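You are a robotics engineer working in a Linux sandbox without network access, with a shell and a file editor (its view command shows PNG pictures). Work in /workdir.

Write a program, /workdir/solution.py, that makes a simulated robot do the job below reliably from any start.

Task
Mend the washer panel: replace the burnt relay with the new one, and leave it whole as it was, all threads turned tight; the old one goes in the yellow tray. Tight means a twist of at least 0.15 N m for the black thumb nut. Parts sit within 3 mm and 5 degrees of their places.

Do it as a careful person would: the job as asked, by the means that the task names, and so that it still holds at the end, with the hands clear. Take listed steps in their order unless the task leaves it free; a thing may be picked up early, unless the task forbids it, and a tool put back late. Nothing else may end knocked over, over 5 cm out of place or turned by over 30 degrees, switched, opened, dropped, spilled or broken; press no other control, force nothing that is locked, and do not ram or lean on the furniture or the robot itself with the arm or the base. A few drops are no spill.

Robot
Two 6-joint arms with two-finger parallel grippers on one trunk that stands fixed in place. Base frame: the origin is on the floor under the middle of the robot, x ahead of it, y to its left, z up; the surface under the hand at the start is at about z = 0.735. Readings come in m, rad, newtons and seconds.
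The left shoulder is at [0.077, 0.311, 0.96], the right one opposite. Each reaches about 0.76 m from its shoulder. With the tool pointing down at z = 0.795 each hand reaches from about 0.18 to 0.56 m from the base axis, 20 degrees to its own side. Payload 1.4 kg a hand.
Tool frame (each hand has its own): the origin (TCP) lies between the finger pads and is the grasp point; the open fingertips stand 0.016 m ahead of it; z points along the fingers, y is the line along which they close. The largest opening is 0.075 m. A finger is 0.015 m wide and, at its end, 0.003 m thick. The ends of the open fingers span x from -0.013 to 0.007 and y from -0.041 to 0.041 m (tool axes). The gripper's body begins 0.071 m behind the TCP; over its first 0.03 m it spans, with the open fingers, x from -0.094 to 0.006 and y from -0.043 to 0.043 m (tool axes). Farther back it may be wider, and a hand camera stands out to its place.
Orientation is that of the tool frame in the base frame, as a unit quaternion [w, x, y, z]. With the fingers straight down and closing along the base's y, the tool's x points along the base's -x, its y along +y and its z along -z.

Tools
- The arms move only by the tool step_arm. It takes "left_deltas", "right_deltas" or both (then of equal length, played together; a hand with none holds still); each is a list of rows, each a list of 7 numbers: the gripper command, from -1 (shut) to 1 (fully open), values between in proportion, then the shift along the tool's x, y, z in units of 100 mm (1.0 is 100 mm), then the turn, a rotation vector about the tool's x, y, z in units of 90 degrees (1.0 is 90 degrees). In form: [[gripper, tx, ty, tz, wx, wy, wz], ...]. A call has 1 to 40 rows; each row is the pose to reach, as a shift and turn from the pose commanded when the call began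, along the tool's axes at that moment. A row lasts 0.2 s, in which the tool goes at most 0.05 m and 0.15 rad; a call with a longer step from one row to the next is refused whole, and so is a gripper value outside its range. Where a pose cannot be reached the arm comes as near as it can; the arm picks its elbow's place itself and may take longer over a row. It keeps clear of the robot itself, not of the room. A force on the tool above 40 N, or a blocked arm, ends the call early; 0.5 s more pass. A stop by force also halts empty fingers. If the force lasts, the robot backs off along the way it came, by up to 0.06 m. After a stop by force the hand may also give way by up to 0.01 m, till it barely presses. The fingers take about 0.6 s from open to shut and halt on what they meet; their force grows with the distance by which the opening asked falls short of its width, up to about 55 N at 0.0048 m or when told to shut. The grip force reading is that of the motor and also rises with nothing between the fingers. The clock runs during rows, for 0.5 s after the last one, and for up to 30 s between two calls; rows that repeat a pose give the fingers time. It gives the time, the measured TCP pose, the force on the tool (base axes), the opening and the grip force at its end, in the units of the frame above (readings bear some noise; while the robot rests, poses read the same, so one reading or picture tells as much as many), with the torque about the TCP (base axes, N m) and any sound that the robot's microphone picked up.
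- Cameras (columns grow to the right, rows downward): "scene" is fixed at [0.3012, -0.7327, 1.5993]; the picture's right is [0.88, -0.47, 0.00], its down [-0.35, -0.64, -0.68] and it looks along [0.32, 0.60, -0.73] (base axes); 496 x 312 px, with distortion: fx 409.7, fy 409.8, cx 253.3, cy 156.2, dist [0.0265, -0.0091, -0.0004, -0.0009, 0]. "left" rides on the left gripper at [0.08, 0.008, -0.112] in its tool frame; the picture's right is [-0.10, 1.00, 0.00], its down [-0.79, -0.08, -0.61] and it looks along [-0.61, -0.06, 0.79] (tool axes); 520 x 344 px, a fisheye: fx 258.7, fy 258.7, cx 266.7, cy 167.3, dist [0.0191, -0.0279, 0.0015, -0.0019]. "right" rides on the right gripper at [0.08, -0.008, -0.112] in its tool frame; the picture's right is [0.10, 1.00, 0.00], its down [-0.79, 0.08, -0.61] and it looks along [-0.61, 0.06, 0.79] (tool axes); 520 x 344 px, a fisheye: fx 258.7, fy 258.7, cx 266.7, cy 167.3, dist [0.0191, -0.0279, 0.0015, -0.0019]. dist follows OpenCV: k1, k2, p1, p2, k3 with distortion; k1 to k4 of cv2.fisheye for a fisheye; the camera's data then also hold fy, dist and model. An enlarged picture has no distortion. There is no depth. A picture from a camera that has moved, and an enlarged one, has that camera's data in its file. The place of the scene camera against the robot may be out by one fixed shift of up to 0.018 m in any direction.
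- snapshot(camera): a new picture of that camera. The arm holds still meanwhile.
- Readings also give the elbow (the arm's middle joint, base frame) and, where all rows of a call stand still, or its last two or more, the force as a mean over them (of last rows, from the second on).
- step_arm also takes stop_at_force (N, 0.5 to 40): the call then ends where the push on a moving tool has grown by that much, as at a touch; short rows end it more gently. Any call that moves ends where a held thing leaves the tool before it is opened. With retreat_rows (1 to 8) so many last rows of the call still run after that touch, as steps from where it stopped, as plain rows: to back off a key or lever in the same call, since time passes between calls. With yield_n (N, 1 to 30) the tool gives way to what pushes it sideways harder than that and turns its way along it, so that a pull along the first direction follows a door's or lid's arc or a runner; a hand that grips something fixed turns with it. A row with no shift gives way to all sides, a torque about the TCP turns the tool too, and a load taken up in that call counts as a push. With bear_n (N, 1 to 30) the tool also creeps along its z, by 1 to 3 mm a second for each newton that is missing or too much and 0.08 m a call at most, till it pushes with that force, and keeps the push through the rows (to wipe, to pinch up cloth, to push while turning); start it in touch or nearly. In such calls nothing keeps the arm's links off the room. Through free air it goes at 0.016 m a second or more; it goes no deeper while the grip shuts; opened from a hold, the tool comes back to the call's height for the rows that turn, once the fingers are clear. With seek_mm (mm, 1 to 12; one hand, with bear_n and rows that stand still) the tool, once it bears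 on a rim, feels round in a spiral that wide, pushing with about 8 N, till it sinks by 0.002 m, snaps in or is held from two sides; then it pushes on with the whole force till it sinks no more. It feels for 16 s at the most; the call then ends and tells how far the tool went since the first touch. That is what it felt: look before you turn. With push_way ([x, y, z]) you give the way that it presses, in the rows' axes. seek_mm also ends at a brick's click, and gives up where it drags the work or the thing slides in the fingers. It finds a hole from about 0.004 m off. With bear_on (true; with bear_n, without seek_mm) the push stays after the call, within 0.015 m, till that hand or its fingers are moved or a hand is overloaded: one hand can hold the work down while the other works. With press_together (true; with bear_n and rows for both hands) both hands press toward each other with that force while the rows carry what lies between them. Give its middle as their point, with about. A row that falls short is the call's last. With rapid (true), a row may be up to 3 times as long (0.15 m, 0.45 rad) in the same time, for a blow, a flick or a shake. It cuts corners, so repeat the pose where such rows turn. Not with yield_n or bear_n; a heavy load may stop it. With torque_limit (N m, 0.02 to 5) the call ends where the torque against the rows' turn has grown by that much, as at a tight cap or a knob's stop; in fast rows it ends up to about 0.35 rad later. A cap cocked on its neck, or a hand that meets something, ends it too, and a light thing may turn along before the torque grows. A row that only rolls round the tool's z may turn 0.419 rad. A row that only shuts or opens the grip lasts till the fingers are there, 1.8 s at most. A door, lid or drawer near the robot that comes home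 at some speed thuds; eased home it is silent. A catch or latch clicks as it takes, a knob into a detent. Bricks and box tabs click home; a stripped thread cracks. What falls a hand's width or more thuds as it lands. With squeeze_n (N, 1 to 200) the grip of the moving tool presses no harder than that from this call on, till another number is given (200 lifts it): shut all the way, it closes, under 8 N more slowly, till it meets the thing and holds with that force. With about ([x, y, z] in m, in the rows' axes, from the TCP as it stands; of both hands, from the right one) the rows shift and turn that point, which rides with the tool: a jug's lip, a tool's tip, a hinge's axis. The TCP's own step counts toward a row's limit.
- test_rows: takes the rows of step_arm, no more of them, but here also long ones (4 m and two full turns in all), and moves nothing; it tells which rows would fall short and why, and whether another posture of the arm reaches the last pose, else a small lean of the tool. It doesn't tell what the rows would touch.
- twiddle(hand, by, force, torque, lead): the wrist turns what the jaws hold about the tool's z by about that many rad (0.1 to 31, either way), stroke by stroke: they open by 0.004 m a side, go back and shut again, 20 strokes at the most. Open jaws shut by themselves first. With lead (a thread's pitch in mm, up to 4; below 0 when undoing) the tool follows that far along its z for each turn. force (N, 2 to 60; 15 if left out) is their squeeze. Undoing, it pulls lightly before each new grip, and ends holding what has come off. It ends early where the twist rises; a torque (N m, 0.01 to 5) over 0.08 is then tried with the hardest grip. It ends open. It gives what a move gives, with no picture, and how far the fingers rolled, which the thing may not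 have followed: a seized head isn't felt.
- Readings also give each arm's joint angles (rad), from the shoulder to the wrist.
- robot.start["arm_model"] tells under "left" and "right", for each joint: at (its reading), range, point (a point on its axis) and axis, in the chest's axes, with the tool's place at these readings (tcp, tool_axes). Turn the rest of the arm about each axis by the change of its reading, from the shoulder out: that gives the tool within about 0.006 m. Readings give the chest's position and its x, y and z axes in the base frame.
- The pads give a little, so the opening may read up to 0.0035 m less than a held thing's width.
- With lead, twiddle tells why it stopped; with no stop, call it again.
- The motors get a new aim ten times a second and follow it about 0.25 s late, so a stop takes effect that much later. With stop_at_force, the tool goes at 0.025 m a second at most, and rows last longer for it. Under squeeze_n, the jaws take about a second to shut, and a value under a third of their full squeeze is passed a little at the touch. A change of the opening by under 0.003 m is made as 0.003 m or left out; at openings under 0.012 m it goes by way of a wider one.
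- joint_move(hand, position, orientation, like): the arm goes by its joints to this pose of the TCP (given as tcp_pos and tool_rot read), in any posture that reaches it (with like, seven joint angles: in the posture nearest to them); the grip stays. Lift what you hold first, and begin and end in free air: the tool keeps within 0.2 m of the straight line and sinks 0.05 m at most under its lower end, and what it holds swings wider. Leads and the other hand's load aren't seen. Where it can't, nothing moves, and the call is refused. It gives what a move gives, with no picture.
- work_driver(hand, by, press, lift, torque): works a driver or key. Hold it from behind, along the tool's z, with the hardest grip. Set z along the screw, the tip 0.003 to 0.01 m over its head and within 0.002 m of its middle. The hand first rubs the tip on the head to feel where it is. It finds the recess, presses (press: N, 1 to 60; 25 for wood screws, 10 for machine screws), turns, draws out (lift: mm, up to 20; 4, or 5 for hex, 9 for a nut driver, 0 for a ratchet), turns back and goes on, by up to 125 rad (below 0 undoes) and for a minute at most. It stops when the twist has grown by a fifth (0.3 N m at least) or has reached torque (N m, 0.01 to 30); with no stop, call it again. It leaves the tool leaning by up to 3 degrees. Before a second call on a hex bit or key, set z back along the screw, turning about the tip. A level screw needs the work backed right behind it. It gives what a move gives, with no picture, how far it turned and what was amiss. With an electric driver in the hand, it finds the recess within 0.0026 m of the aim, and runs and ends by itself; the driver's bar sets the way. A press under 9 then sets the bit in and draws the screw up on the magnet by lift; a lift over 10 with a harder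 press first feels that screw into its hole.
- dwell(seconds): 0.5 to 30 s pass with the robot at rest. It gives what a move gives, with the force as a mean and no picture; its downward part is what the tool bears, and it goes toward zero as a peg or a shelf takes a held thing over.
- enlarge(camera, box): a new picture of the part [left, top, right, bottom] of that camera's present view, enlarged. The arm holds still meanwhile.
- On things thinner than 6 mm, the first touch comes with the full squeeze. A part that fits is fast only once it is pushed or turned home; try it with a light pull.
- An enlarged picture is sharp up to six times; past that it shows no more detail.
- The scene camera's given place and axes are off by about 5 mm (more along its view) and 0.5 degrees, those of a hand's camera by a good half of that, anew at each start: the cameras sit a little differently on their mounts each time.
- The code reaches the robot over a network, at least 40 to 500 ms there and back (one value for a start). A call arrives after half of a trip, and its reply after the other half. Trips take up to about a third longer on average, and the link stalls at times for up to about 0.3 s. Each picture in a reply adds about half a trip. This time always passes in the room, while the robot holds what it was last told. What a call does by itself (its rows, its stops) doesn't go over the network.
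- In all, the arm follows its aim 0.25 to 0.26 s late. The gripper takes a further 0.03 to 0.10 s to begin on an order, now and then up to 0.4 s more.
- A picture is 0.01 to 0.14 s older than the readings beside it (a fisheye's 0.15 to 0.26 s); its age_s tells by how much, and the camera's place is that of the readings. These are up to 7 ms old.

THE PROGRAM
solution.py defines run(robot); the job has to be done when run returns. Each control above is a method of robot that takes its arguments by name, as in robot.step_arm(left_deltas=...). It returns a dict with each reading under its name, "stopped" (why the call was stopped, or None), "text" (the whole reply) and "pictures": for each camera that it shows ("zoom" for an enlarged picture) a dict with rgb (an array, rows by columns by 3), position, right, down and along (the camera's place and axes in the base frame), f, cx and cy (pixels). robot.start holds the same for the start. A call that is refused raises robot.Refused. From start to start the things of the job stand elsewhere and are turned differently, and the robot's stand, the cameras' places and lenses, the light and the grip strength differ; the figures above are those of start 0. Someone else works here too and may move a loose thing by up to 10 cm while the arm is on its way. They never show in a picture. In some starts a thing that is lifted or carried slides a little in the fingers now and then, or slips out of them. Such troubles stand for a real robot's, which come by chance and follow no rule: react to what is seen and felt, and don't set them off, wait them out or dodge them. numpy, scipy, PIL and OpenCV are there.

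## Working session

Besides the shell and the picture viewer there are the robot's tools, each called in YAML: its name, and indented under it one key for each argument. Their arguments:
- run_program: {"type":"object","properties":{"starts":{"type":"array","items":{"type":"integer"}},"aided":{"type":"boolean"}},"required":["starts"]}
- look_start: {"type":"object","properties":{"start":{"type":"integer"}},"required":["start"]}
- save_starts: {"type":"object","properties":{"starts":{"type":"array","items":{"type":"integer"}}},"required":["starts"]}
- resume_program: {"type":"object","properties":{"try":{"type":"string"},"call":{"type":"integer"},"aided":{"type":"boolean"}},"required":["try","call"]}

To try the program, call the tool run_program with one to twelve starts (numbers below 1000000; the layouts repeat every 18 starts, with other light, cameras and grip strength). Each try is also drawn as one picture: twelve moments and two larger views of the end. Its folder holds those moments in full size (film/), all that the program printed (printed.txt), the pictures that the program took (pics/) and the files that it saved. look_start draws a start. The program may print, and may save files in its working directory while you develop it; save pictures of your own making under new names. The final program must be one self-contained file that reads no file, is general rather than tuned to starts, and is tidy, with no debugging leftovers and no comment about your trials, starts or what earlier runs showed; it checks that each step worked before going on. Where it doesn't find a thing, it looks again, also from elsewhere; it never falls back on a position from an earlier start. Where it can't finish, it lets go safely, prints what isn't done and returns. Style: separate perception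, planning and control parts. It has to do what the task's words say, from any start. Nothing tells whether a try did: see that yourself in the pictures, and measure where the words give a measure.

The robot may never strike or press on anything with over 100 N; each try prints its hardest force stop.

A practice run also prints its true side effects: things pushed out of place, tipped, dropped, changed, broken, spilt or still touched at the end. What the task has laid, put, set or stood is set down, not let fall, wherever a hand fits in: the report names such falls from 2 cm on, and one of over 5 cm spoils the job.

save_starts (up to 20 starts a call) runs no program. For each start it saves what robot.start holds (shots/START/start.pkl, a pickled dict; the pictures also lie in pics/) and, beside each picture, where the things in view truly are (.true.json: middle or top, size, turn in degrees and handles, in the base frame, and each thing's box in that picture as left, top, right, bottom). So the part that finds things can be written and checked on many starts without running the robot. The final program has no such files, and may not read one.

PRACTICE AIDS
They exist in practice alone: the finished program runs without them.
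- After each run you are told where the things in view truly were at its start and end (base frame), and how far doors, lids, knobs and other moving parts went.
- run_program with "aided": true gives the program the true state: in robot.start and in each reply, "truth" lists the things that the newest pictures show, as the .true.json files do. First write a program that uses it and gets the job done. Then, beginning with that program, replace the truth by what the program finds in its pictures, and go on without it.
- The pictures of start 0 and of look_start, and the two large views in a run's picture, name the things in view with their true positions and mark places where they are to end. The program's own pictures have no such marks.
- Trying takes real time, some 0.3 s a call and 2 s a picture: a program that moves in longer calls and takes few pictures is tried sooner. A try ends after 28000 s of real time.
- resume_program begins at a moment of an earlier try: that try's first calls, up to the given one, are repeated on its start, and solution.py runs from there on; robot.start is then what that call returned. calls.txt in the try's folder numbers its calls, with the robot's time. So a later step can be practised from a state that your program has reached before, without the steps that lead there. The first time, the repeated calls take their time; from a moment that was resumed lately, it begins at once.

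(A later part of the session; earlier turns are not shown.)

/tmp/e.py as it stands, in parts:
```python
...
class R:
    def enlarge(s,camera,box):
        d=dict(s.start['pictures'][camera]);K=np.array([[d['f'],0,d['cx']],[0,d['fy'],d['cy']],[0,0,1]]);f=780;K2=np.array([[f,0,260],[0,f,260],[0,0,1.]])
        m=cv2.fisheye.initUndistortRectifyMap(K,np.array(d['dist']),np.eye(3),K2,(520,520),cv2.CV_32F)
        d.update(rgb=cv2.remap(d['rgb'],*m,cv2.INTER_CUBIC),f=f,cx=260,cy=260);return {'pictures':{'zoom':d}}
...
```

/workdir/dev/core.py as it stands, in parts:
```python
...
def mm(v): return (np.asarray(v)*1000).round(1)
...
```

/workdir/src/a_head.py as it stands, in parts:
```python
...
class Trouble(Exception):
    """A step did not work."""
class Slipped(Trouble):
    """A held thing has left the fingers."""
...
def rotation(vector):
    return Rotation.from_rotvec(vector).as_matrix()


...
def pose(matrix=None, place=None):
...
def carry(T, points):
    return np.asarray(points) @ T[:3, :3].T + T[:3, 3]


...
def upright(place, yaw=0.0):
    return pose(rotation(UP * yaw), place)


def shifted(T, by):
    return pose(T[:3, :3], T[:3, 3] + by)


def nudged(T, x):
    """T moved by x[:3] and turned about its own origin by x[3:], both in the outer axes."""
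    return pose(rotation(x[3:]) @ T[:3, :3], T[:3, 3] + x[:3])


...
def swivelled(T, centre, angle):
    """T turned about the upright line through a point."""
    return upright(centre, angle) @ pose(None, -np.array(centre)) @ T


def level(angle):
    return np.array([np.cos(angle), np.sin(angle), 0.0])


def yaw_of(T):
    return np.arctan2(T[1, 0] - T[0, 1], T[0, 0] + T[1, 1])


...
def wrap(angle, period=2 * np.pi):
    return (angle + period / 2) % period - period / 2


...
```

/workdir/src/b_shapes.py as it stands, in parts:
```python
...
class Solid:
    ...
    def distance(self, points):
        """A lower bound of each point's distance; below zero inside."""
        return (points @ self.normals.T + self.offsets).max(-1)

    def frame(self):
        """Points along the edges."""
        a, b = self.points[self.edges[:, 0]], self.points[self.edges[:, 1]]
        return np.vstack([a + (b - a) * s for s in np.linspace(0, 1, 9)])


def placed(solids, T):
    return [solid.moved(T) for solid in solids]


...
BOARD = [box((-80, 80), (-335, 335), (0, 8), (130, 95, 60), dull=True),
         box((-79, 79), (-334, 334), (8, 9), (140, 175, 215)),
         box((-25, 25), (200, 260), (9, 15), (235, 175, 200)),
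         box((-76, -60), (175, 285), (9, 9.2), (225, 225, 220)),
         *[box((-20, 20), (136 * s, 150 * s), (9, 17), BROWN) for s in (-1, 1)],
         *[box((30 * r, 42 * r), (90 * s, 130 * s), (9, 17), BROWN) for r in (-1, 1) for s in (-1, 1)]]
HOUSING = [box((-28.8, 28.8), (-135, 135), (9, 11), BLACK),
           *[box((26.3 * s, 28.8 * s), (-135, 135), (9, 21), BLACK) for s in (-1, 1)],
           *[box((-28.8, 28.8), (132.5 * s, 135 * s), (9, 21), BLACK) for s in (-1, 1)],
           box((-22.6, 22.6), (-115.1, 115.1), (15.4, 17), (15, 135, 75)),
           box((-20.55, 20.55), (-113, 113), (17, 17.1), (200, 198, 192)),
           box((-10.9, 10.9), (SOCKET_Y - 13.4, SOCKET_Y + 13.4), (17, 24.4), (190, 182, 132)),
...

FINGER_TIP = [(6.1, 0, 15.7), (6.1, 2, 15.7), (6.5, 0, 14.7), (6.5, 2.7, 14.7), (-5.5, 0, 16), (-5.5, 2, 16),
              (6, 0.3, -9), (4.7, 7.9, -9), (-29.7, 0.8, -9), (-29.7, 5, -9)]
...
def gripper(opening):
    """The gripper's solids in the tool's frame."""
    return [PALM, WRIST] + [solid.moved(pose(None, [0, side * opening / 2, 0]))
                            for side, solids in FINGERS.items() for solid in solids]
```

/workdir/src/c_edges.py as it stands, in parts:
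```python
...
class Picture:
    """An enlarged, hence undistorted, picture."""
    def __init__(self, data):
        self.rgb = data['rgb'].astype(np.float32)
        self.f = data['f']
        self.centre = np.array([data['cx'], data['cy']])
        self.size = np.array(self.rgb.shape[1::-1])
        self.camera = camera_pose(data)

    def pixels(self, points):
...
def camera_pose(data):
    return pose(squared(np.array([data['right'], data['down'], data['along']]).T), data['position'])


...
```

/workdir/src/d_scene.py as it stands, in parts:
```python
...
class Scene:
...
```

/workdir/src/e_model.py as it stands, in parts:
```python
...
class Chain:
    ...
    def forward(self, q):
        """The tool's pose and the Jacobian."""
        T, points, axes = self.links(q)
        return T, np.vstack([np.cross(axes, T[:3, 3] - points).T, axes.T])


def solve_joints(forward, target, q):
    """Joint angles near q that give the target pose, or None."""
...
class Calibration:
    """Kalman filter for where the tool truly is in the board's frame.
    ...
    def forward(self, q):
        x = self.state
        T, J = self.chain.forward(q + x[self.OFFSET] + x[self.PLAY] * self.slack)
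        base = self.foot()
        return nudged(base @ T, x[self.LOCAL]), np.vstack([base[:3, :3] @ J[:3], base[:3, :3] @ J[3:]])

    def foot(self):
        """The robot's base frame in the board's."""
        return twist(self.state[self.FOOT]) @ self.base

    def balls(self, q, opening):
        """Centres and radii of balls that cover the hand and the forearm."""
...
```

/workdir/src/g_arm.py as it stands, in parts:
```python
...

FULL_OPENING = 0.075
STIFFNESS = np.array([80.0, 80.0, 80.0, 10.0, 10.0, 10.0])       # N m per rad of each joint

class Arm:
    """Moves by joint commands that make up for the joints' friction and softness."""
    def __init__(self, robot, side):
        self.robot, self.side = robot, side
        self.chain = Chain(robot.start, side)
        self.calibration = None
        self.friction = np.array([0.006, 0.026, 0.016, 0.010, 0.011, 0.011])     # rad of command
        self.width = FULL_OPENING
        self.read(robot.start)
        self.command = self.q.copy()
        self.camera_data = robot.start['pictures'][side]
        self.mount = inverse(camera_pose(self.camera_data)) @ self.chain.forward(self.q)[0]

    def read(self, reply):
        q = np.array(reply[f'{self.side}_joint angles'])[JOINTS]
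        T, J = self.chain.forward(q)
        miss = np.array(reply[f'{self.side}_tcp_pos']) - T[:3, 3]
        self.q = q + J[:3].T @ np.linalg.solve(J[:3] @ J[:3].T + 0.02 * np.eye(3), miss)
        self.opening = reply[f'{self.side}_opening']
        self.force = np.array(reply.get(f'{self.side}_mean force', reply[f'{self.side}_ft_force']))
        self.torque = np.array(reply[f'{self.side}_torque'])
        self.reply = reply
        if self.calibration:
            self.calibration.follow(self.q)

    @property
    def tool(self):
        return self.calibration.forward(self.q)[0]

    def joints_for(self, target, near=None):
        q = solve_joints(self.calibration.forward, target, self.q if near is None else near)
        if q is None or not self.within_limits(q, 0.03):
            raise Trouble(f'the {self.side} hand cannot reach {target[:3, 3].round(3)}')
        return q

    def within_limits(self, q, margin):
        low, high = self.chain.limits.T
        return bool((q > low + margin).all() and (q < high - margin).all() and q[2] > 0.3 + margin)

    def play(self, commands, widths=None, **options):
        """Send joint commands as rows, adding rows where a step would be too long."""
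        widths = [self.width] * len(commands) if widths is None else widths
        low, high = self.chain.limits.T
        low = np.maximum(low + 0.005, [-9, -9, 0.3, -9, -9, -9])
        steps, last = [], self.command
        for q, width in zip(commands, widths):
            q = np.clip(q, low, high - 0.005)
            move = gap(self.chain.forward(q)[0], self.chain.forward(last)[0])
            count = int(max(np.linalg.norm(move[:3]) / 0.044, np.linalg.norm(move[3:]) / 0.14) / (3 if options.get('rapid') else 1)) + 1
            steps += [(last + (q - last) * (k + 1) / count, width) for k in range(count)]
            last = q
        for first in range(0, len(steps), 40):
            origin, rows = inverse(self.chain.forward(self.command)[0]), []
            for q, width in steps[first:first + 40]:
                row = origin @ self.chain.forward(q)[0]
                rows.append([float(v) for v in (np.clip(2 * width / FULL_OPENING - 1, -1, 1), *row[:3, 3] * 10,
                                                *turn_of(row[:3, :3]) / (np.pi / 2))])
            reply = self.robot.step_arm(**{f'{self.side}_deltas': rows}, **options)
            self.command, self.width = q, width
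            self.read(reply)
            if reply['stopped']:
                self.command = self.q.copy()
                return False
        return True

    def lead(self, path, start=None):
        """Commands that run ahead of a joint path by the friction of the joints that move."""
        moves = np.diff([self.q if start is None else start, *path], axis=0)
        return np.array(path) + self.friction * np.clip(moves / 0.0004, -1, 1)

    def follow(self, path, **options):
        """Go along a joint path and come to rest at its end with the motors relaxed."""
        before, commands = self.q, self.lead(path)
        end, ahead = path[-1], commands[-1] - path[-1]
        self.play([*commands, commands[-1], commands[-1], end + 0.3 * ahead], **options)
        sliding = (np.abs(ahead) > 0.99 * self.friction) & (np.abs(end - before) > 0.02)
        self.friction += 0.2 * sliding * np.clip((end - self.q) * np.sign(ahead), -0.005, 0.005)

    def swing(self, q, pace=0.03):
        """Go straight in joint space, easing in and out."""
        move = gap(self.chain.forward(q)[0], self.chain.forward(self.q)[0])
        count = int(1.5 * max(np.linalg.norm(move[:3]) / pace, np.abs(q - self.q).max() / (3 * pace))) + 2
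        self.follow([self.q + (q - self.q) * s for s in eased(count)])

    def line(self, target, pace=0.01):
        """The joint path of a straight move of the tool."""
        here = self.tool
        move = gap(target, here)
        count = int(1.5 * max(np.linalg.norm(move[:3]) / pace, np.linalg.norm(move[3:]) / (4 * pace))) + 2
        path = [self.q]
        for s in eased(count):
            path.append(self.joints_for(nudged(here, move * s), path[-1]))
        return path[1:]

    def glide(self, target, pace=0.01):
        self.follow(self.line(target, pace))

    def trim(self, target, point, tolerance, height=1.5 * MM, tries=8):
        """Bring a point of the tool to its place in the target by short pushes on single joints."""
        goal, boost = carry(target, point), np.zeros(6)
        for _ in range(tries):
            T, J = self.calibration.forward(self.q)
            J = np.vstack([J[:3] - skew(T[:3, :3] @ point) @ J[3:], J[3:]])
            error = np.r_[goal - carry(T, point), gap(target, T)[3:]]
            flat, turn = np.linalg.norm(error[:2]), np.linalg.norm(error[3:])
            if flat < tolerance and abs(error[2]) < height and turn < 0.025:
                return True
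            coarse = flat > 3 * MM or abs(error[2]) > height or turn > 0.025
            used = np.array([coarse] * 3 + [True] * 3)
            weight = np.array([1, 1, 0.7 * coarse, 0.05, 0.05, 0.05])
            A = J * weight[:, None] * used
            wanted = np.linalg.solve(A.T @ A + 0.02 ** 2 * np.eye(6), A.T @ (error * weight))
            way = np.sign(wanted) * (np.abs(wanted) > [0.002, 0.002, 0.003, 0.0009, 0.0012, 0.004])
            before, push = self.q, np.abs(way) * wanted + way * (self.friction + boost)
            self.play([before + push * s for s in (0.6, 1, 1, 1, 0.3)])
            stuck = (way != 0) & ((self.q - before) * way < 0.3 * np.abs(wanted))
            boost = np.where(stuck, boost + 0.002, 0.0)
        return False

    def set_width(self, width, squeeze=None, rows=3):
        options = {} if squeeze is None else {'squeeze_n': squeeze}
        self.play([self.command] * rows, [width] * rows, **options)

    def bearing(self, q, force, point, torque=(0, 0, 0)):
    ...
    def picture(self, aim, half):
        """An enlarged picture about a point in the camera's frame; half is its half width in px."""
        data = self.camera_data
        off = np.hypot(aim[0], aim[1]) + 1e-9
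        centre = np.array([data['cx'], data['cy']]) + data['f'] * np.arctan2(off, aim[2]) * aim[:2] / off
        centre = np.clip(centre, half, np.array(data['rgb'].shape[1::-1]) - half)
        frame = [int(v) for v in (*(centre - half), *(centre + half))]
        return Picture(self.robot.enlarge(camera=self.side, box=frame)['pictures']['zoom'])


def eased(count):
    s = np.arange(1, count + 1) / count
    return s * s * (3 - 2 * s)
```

```bash
cd /workdir
cat > src/f_plan.py <<'E'
# ======================================================================================
# Planning: poses, forces and clearance
# ======================================================================================

TIP = np.array([0.0, 0.0, 0.016])
LEANS = np.array([15, 20, 25, 30, 10, 36, 43, 50]) * DEG        # in the order of preference
HEAD_ROOM = 0.05 * UP
MOST_GIVE = 0.133                # the farthest a command may lie from the tool
MOST_FORCE = 36.5


def aimed(place, yaw, lean, toward=None, point=TIP):
    """The tool pointing down, turned by yaw, then leant to point toward a bearing, with its point at a place."""
    toward = yaw if toward is None else toward
    R = rotation(lean * level(toward - np.pi / 2)) @ rotation(UP * yaw) @ np.diag([-1.0, 1, -1])
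    return pose(R, np.array(place) - R @ point)


def apart(one, other):
    """The least distance between two sets of balls."""
    return (np.linalg.norm(one[0][:, None] - other[0], axis=2) - one[1][:, None] - other[1]).min()


def fingers_clear(T, opening, solids, margin):
    points = carry(T, np.vstack([solid.frame() for solid in gripper(opening)[2:]]))
    return all(solid.distance(points).min() > margin for solid in solids)


def safe_height(start, end, radius, solids):
    """The top of what stands near a straight way."""
    low, high = np.minimum(start, end)[:2] - radius, np.maximum(start, end)[:2] + radius
    return max([0.0] + [solid.points[:, 2].max() for solid in solids
                        if (solid.points[:, :2].max(0) > low).all() and (solid.points[:, :2].min(0) < high).all()])


def lookout(arm, place, distance=0.19):
    """A pose from which the camera has a place and its surroundings in view."""
    for nearer, lean in itertools.product((0, 0.04, 0.08, 0.14), np.array([10, 20, 30]) * DEG):
        yaw = arm.bearing_of(place)
        T = aimed(place - nearer * level(yaw), yaw / 2, lean, point=distance * UP)
        if arm.reaches(T):
            return T
    return None


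class Grip:
    """The tool's pose in a part's frame, the part's width there, and the pose to bring it to."""

    def __init__(self, tool, width, goal):
        self.tool, self.width, self.goal = tool, width, goal
        self.opening = min(FULL_OPENING, width + 0.018)


def plan_grip(arm, part, goals, yaws, obstacles):
    """The best grip that the arm can take where the part is and at one of the goals, or None.

    The hand leans only about the line along which it closes, so the part stays upright.
    """
    if yaws is None:
        turns = np.arange(4) * 90 * DEG if part.period else np.arange(-180, 180, 15) * DEG
        yaws = sorted(turns, key=lambda yaw: abs(wrap(yaw + yaw_of(part.pose) - arm.bearing_of(part.pose[:3, 3]))))
    for margin, yaw in itertools.product((2 * MM, -1.5 * MM), yaws):
        width = part.size[1] if abs(np.cos(yaw)) > 0.5 else part.size[0]
        offsets = (0, 0.015, 0.03) if part.size[1] > FULL_OPENING else (0,)
        for lean, offset in itertools.product(LEANS, offsets) if width < FULL_OPENING else ():
            grip = Grip(aimed(part.hold * UP - offset * level(yaw), yaw, lean), width, None)
            for T in [part.pose, *goals]:
                fine = arm.reaches(T @ grip.tool) and arm.reaches(shifted(T @ grip.tool, HEAD_ROOM)) \
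                    and fingers_clear(T @ grip.tool, grip.opening, obstacles, margin)
                if T is part.pose and not fine:
                    break
                if T is not part.pose and fine:
                    grip.goal = T
                    return grip
    return None


def plan_stroke(arm, centre):
    """The tool's pose in mid stroke on a nut, and how far it can swing to either side."""
    for swing, lean in itertools.product(np.array([75, 62, 50, 35]) * DEG, LEANS[:4]):
        T = aimed(centre, arm.bearing_of(centre), lean)
        if all(arm.reaches(shifted(swivelled(T, centre, angle), rise * UP))
               for angle in (-swing, 0, swing) for rise in (0, 0.03)):
            return T, swing
    raise Trouble('no way to turn the nut')


def plan_force(arm, q, point, wanted):
    """A force with up to the wanted upward part (below 0: downward) that the soft arm can exert.

    Slanting it toward the line from the shoulder takes load off the joints, so it is
    slanted as little as will do.
    """
    T, J = arm.calibration.forward(q)
    bearing, best = arm.bearing_of(T[:3, 3]), np.zeros(3)
    for slant, share in [(0, 0), *itertools.product((0.08, 0.16, 0.24, 0.32, 0.4), (0, 0.5, 1))]:
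        way = np.sign(wanted) * (UP - slant * level(share * bearing))
        give = np.linalg.norm(J[:3] @ arm.bearing(q, way, point))
        force = way * min(abs(wanted), MOST_GIVE / give, MOST_FORCE / np.linalg.norm(way))
        if abs(force[2]) > abs(best[2]) + 0.3:
            best = force
    return best


def plan_helper(helper, places, puller, q_pull, width):
    """The pose in which the helper's shut fingers hold the panel down best beside the pulling hand."""
    pull = plan_force(puller, q_pull, TIP, MOST_FORCE)
    sprung = [puller.calibration.balls(q_pull + puller.bearing(q_pull, pull * s, TIP), width) for s in (0, 0.3, 0.6, 1)]
    side, best, mark = np.sign(puller.calibration.forward(q_pull)[0][1, 3]), None, 0.0
    for place, yaw, lean, toward in itertools.product(places, (-40, -15, 15), (8, 15, 22, 29), (0, 30, 60)):
        bearing = helper.bearing_of(place)
        T = aimed(place, bearing + side * yaw * DEG, lean * DEG, bearing + side * toward * DEG)
        q = helper.solve(T)
        if q is None or not helper.reaches(shifted(T, 0.02 * UP)):
            continue
        push = plan_force(helper, q, TIP, -MOST_FORCE)
        worth = (-push[2] - 0.3 * abs(push[1]) - 0.1 * abs(push[0])) * (0.135 + side * place[1])
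        if worth > mark:
            room = min(apart(helper.calibration.balls(q, 0), balls) for balls in sprung)
            aim_room = apart(helper.calibration.balls(q + helper.bearing(q, push, TIP), 0), sprung[0])
            if min(room, aim_room) > 0.014:
                best, mark = T, worth
    if best is None:
        raise Trouble('no room for a second hand on the panel')
    return best


def free_spots(part, place, yaws, others):
    """Poses on the mat, nearest to a place first, at which a part has room for itself and the fingers."""
    spots = []
    for dx, dy in sorted(itertools.product((0, -0.04, -0.08), (0, 0.03, -0.03, 0.06, -0.06, 0.1, -0.1)),
                         key=lambda shift: np.hypot(*shift)):
        for yaw in yaws:
            T = upright(np.array([place[0] + dx, place[1] + dy, 0]), yaw)
            points = carry(T, np.vstack([solid.frame() for solid in part.solids]))
            if safe_height(points.min(0), points.max(0), 0.025, others) == 0:
                spots.append(T)
    return spots


E
python3 - <<'E'
s=open('/workdir/src/g_arm.py').read()
s=s.replace('''        self.width = FULL_OPENING
''','''        self.sag = np.zeros(6)
        self.width = FULL_OPENING
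        self.load = None
''')
s=s.replace("        self.calibration = None\n","        self.calibration = None\n")
s=s.replace('''        self.force = np.array(reply.get(f'{self.side}_mean force', reply[f'{self.side}_ft_force']))
        self.torque = np.array(reply[f'{self.side}_torque'])
        self.reply = reply
''','''        self.force = np.array(reply[f'{self.side}_ft_force'])
        self.torque = np.array(reply[f'{self.side}_torque'])
        self.heard += str(reply.get('heard', ''))
''').replace("        self.load = None\n","        self.load, self.heard = None, ''\n")
s=s.replace('''    def joints_for(self, target, near=None):
        q = solve_joints(self.calibration.forward, target, self.q if near is None else near)
        if q is None or not self.within_limits(q, 0.03):
            raise Trouble(f'the {self.side} hand cannot reach {target[:3, 3].round(3)}')
        return q
''','''    @property
    def tip(self):
        return carry(self.tool, TIP)

    def bearing_of(self, place):
        """The way from the shoulder to a place."""
        way = place - carry(self.calibration.foot(), self.chain.points[0])
        return np.arctan2(way[1], way[0])

    def solve(self, target):
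        """Joint angles, well within their limits, for a pose of the tool, or None."""
        bearing = self.bearing_of(target[:3, 3])
        roll = wrap(np.arctan2(-target[0, 1], target[1, 1]) - bearing)
        q = solve_joints(self.calibration.forward, target, [-bearing, 0.6, 1.3, 1.0, np.pi / 2, roll])
        return q if q is not None and self.within_limits(q, 0.15) else None

    def reaches(self, target):
        return self.solve(target) is not None

    def joints_for(self, target, near=None):
        q = solve_joints(self.calibration.forward, target, self.q if near is None else near)
        if q is None or not self.within_limits(q, 0.02):
            raise Trouble(f'the {self.side} hand cannot reach {target[:3, 3].round(3)}')
        return q
''')
s=s.replace('''            if reply['stopped']:
                self.command = self.q.copy()
                return False
        return True
''','''            if reply['stopped']:
                self.command = self.q.copy()
            if self.load and self.opening < self.load - 0.007:
                raise Slipped(f'the {self.side} hand lost what it held')
            if reply['stopped']:
                return False
        return True
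''')
a=s.index('    def lead(');b=s.index('    def trim(')
s=s[:a]+'''    def lead(self, path, start=None):
        """Commands that run ahead of a joint path by the friction of the joints that move."""
        moves = np.diff([self.q if start is None else start, *path], axis=0)
        return np.array(path) + self.sag + self.friction * np.clip(moves / 0.0004, -1, 1)

    def follow(self, path, free=True):
        """Go along a joint path and come to rest at its end; a move in free air teaches the friction."""
        before, commands = self.q, self.lead(path)
        end, ahead = path[-1], commands[-1] - path[-1] - self.sag
        if self.play([*commands, commands[-1], commands[-1], end + self.sag + 0.3 * ahead]) and free:
            last = end - (path[-8] if len(path) >= 8 else before)
            sliding = (np.abs(ahead) > 0.99 * self.friction) & (last * np.sign(ahead) > 0.015)
            miss = sliding * np.clip(end - self.q, -0.008, 0.008)
            self.friction = np.maximum(self.friction + 0.15 * miss * np.sign(ahead), 0.002)
            self.sag += 0.15 * miss

    def line(self, target, pace=0.01, start=None):
        """The joint path of a straight move of the tool, easing in and out."""
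        path = [self.q if start is None else start]
        here = self.calibration.forward(path[0])[0]
        move = gap(target, here)
        for s in eased(int(1.5 * max(np.linalg.norm(move[:3]) / pace, np.linalg.norm(move[3:]) / (4 * pace))) + 2):
            path.append(self.joints_for(nudged(here, move * s), path[-1]))
        return path[1:]

    def arc(self, target, start, pace=0.03):
        """The path of a move that is straight in the joints."""
        end = self.solve(target)
        if end is None:
            raise Trouble(f'the {self.side} hand cannot reach {target[:3, 3].round(3)}')
        way = np.linalg.norm(target[:3, 3] - self.calibration.forward(start)[0][:3, 3])
        return [start + (end - start) * s for s in eased(int(1.5 * max(way, np.abs(end - start).max() / 3) / pace) + 2)]

    def glide(self, target, pace=0.01, free=True):
        self.follow(self.line(target, pace), free)

'''+s[b:]
s=s.replace("self.play([before + push * s for s in (0.6, 1, 1, 1, 0.3)])","self.play([before + self.sag + push * s for s in (0.6, 1, 1, 1, 0.3)])")
s=s.replace('''    def set_width(self, width, squeeze=None, rows=3):
        options = {} if squeeze is None else {'squeeze_n': squeeze}
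        self.play([self.command] * rows, [width] * rows, **options)
''','''    def set_width(self, width, squeeze=None):
        self.load = None
        self.play([self.command], [width], **({} if squeeze is None else {'squeeze_n': squeeze}))

    def relax(self):
        """Take all push off the motors."""
        self.play([self.command + (self.q + self.sag - self.command) * s
                   for s in eased(2 + int(np.abs(self.command - self.q).max() / 0.05))])
''')
s=s.replace('''        return Picture(self.robot.enlarge(camera=self.side, box=frame)['pictures']['zoom'])''','''        reply = self.robot.enlarge(camera=self.side, box=frame)
        self.read(reply)
        return Picture(reply['pictures']['zoom'])''')
s=s.replace("        self.calibration = None\n","        self.calibration = None\n").replace('''        self.command = self.q.copy()
        self.camera_data''','''        self.command = self.q.copy()
        self.calibration = Calibration(self.chain, pose(None, -ROUGH_BOARD), self.q)
        self.camera_data''').replace("FULL_OPENING = 0.075\n","ROUGH_BOARD = np.array([0.5, 0.0, 0.735])                        # in the robot's base frame\n")
open('/workdir/src/g_arm.py','w').write(s)
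s=open('/workdir/src/b_shapes.py').read()
s=s.replace("FINGER_TIP =","FULL_OPENING = 0.075\nFINGER_TIP =",1)
open('/workdir/src/b_shapes.py','w').write(s)
s=open('/workdir/src/c_edges.py').read()
s=s.replace("        self.camera = camera_pose(data)\n","")
open('/workdir/src/c_edges.py','w').write(s)
E
cat > /tmp/p1.py <<'E'
import sys;sys.path.insert(0,'/workdir/dev')
from core import *
class R: pass
LAY=[(.53,-.065),(.53,-.015),(.53,.085),(.48,-.015),(.48,.085)]
r=R();r.start=pickle.load(open('/workdir/shots/5/start.pkl','rb'))
def desc(T): 
    return f'yaw {np.degrees(np.arctan2(-T[0,1],T[1,1])):.0f} lean {np.degrees(np.arccos(-T[2,2])):.0f} to {np.degrees(np.arctan2(T[1,2],T[0,2])):.0f} tip {mm(carry(T,TIP))}'
for x,y in LAY:
    L,Rr=Arm(r,'left'),Arm(r,'right');sc=Scene([L,Rr])
    for a in(L,Rr): a.calibration.base=pose(None,[-x,-y,-.735])
    print('---',x,y);t=time.time()
    for a,h,part,places,yaws in((Rr,L,sc.knob,[[.006,v,.045] for v in(.016,.028)],None),(L,Rr,sc.old_relay,[[.008,-.003,.0387]],[0])):
        g=plan_grip(a,part,[upright([-.125,0,0])],yaws,BOARD+placed(HOUSING,pose()));T=part.pose@g.tool;q=a.solve(T)
        print(part.name,desc(T),q.round(2),'pull',plan_force(a,q,TIP,36).round(1),'push',plan_force(a,q,TIP,-36).round(1))
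        U=plan_helper(h,np.array(places),a,q,g.width);print('   helper',desc(U),plan_force(h,h.solve(U),TIP,-36).round(1))
    for a,n in((L,sc.left_nut),(Rr,sc.right_nut)):
        T,s=plan_stroke(a,n.pose[:3,3]+UP*.007);print(n.name,desc(T),round(s/DEG))
    for a,yaw in((L,-90*DEG),(Rr,90*DEG)):
        g=plan_grip(a,sc.fascia,[upright([-.205,0,0])],[yaw],BOARD);print('fascia',a.side,g and desc(sc.fascia.pose@g.tool))
    print('lookout',desc(lookout(L,np.array([0,.04,.02]))),round(time.time()-t,1))
E
python3 /tmp/p1.py
```

```text
--- 0.53 -0.065
knob yaw 15 lean 15 to 15 tip [  0. -66.  52.] [0.35 0.94 1.15 0.79 1.59 0.08] pull [-5.8  0.  36. ] push [  5.8  -0.  -36. ]
   helper yaw 1 lean 29 to -66 tip [ 6. 16. 45.] [  8.9  -6.4 -27.4]
burnt relay yaw 0 lean 20 to 0 tip [ 0. 82. 29.] [0.56 1.15 0.85 0.85 1.75 0.53] pull [-10.7   3.   34.8] push [ 10.7  -3.  -34.8]
   helper yaw 13 lean 22 to 56 tip [ 8.  -3.  38.7] [ 10.8   2.5 -34.8]
left nut yaw -27 lean 20 to -27 tip [  0. 122.  52.] 75
right nut yaw 14 lean 15 to 14 tip [   0. -122.   52.] 75
fascia left yaw -90 lean 36 to -90 tip [-0. 15. 29.]
fascia right yaw 90 lean 15 to 90 tip [ 0.  0. 29.]
lookout yaw -17 lean 20 to -17 tip [-56.8  57.7 183.5] 0.8
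--- 0.53 -0.015
knob yaw 30 lean 15 to 30 tip [  0. -66.  52.] [ 0.44  1.04  0.97  0.88  1.55 -0.09] pull [-8.5  0.  35.5] push [  8.5  -0.  -35.5]
   helper yaw 5 lean 29 to -62 tip [ 6. 16. 45.] [ 10.3  -6.4 -30.4]
burnt relay yaw 0 lean 15 to 0 tip [ 0. 82. 29.] [0.46 1.11 0.91 0.88 1.69 0.45] pull [-8.5  0.  35.5] push [  8.5  -0.  -35.5]
   helper yaw -8 lean 22 to 61 tip [ 8.  -3.  38.7] [ 11.7   6.8 -33.8]
left nut yaw -22 lean 15 to -22 tip [  0. 122.  52.] 75
right nut yaw 19 lean 15 to 19 tip [   0. -122.   52.] 62
fascia left yaw -90 lean 25 to -90 tip [-0. 30. 29.]
fascia right yaw 90 lean 20 to 90 tip [ -0. -15.  29.]
lookout yaw -15 lean 20 to -15 tip [-57.4  55.6 183.5] 0.8
--- 0.53 0.085
knob yaw 30 lean 25 to 30 tip [  0. -66.  52.] [0.6  1.07 0.93 0.7  1.6  0.07] pull [-11.2  -7.6  33.9] push [ 11.2   7.6 -33.9]
   helper yaw 16 lean 22 to -53 tip [ 6. 16. 45.] [ 10.9  -2.1 -34.6]
burnt relay yaw 0 lean 15 to 0 tip [ 0. 82. 29.] [0.28 0.93 1.27 0.69 1.64 0.27] pull [-5.8  0.  36. ] push [  5.8  -0.  -36. ]
   helper yaw 2 lean 29 to 39 tip [ 8.  -3.  38.7] [  8.1   6.5 -25.9]
left nut yaw -11 lean 15 to -11 tip [  0. 122.  52.] 75
right nut yaw 29 lean 25 to 29 tip [   0. -122.   52.] 62
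fascia left yaw -90 lean 15 to -90 tip [ 0.  0. 29.]
fascia right yaw 90 lean 36 to 90 tip [ -0. -30.  29.]
lookout yaw -10 lean 20 to -10 tip [-58.6  50.6 183.5] 0.8
--- 0.48 -0.015
knob yaw 30 lean 15 to 30 tip [  0. -66.  52.] [ 0.48  0.83  1.35  0.7   1.56 -0.04] pull [-5.8  0.  36. ] push [  5.8  -0.  -36. ]
   helper yaw 2 lean 29 to -65 tip [ 6. 16. 45.] [ 11.2  -7.7 -33.9]
burnt relay yaw 0 lean 15 to 0 tip [ 0. 82. 29.] [0.51 0.9  1.31 0.7  1.7  0.5 ] pull [-5.8  0.  36. ] push [  5.8  -0.  -36. ]
   helper yaw -7 lean 15 to 93 tip [ 8.  -3.  38.7] [  7.    4.5 -34.6]
left nut yaw -25 lean 15 to -25 tip [  0. 122.  52.] 75
right nut yaw 21 lean 15 to 21 tip [   0. -122.   52.] 62
fascia left yaw -90 lean 15 to -90 tip [ 0.  0. 29.]
fascia right yaw 90 lean 15 to 90 tip [ 0.  0. 29.]
lookout yaw -17 lean 20 to -17 tip [-57.   57.  183.5] 0.9
--- 0.48 0.085
knob yaw 30 lean 15 to 30 tip [  0. -66.  52.] [0.65 1.09 0.87 0.93 1.6  0.12] pull [-8.1 -2.7 35.5] push [  8.1   2.7 -35.5]
   helper yaw 16 lean 22 to -85 tip [ 6. 16. 45.] [  5.2  -2.4 -35.6]
burnt relay yaw 0 lean 15 to 0 tip [ 0. 82. 29.] [0.31 0.76 1.59 0.54 1.65 0.3 ] pull [-2.9  0.  36. ] push [  2.9  -0.  -36. ]
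   helper yaw 5 lean 29 to 42 tip [ 8.  -3.  38.7] [  8.8   7.9 -29.6]
left nut yaw -13 lean 15 to -13 tip [  0. 122.  52.] 75
right nut yaw 32 lean 15 to 32 tip [   0. -122.   52.] 50
fascia left yaw -90 lean 15 to -90 tip [ 0.  0. 29.]
fascia right yaw 90 lean 20 to 90 tip [ -0. -30.  29.]
lookout yaw -11 lean 10 to -11 tip [-29.6  45.9 191.4] 0.9
```

```bash
cd /workdir; cat > /tmp/p2.py <<'E'
import sys;sys.path.insert(0,'/workdir/dev')
from core import *
class R: pass
r=R();r.start=pickle.load(open('/workdir/shots/5/start.pkl','rb'))
a=Arm(r,'right');a.calibration.base=pose(None,[-.48,-.085,-.735]);c=np.array([0,-.122,.052])
print(a.chain.limits.T)
for lean in(15,25):
  T=aimed(c,a.bearing_of(c),lean*DEG)
  for an in(-75,0,75):
    U=swivelled(T,c,an*DEG);b=a.bearing_of(U[:3,3]);roll=wrap(np.arctan2(-U[0,1],U[1,1])-b)
    print(lean,an,solve_joints(a.calibration.forward,U,[-b,.6,1.3,1,np.pi/2,roll]))
E
python3 /tmp/p2.py
```

```text
[[-2.5831 -1.5359  0.0349 -1.5359  0.0349 -2.0595]
 [ 3.0194  2.0595  3.0543  1.5359  3.1067  2.0595]]
15 -75 [0.5684 1.0043 1.0197 1.0507 1.8241 1.3095]
15 0 [ 0.5593  0.9217  1.1852  0.7728  1.5708 -0.0001]
15 75 [0.5501 1.0042 1.0199 1.0506 1.3175 4.9734]
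25 -75 [0.633  0.9657 1.1081 0.9807 1.9989 1.3637]
25 0 [ 0.5593  0.7593  1.5187  0.4272  1.5708 -0.0001]
25 75 [0.4855 0.9658 1.1083 0.9805 1.1426 4.9192]
```

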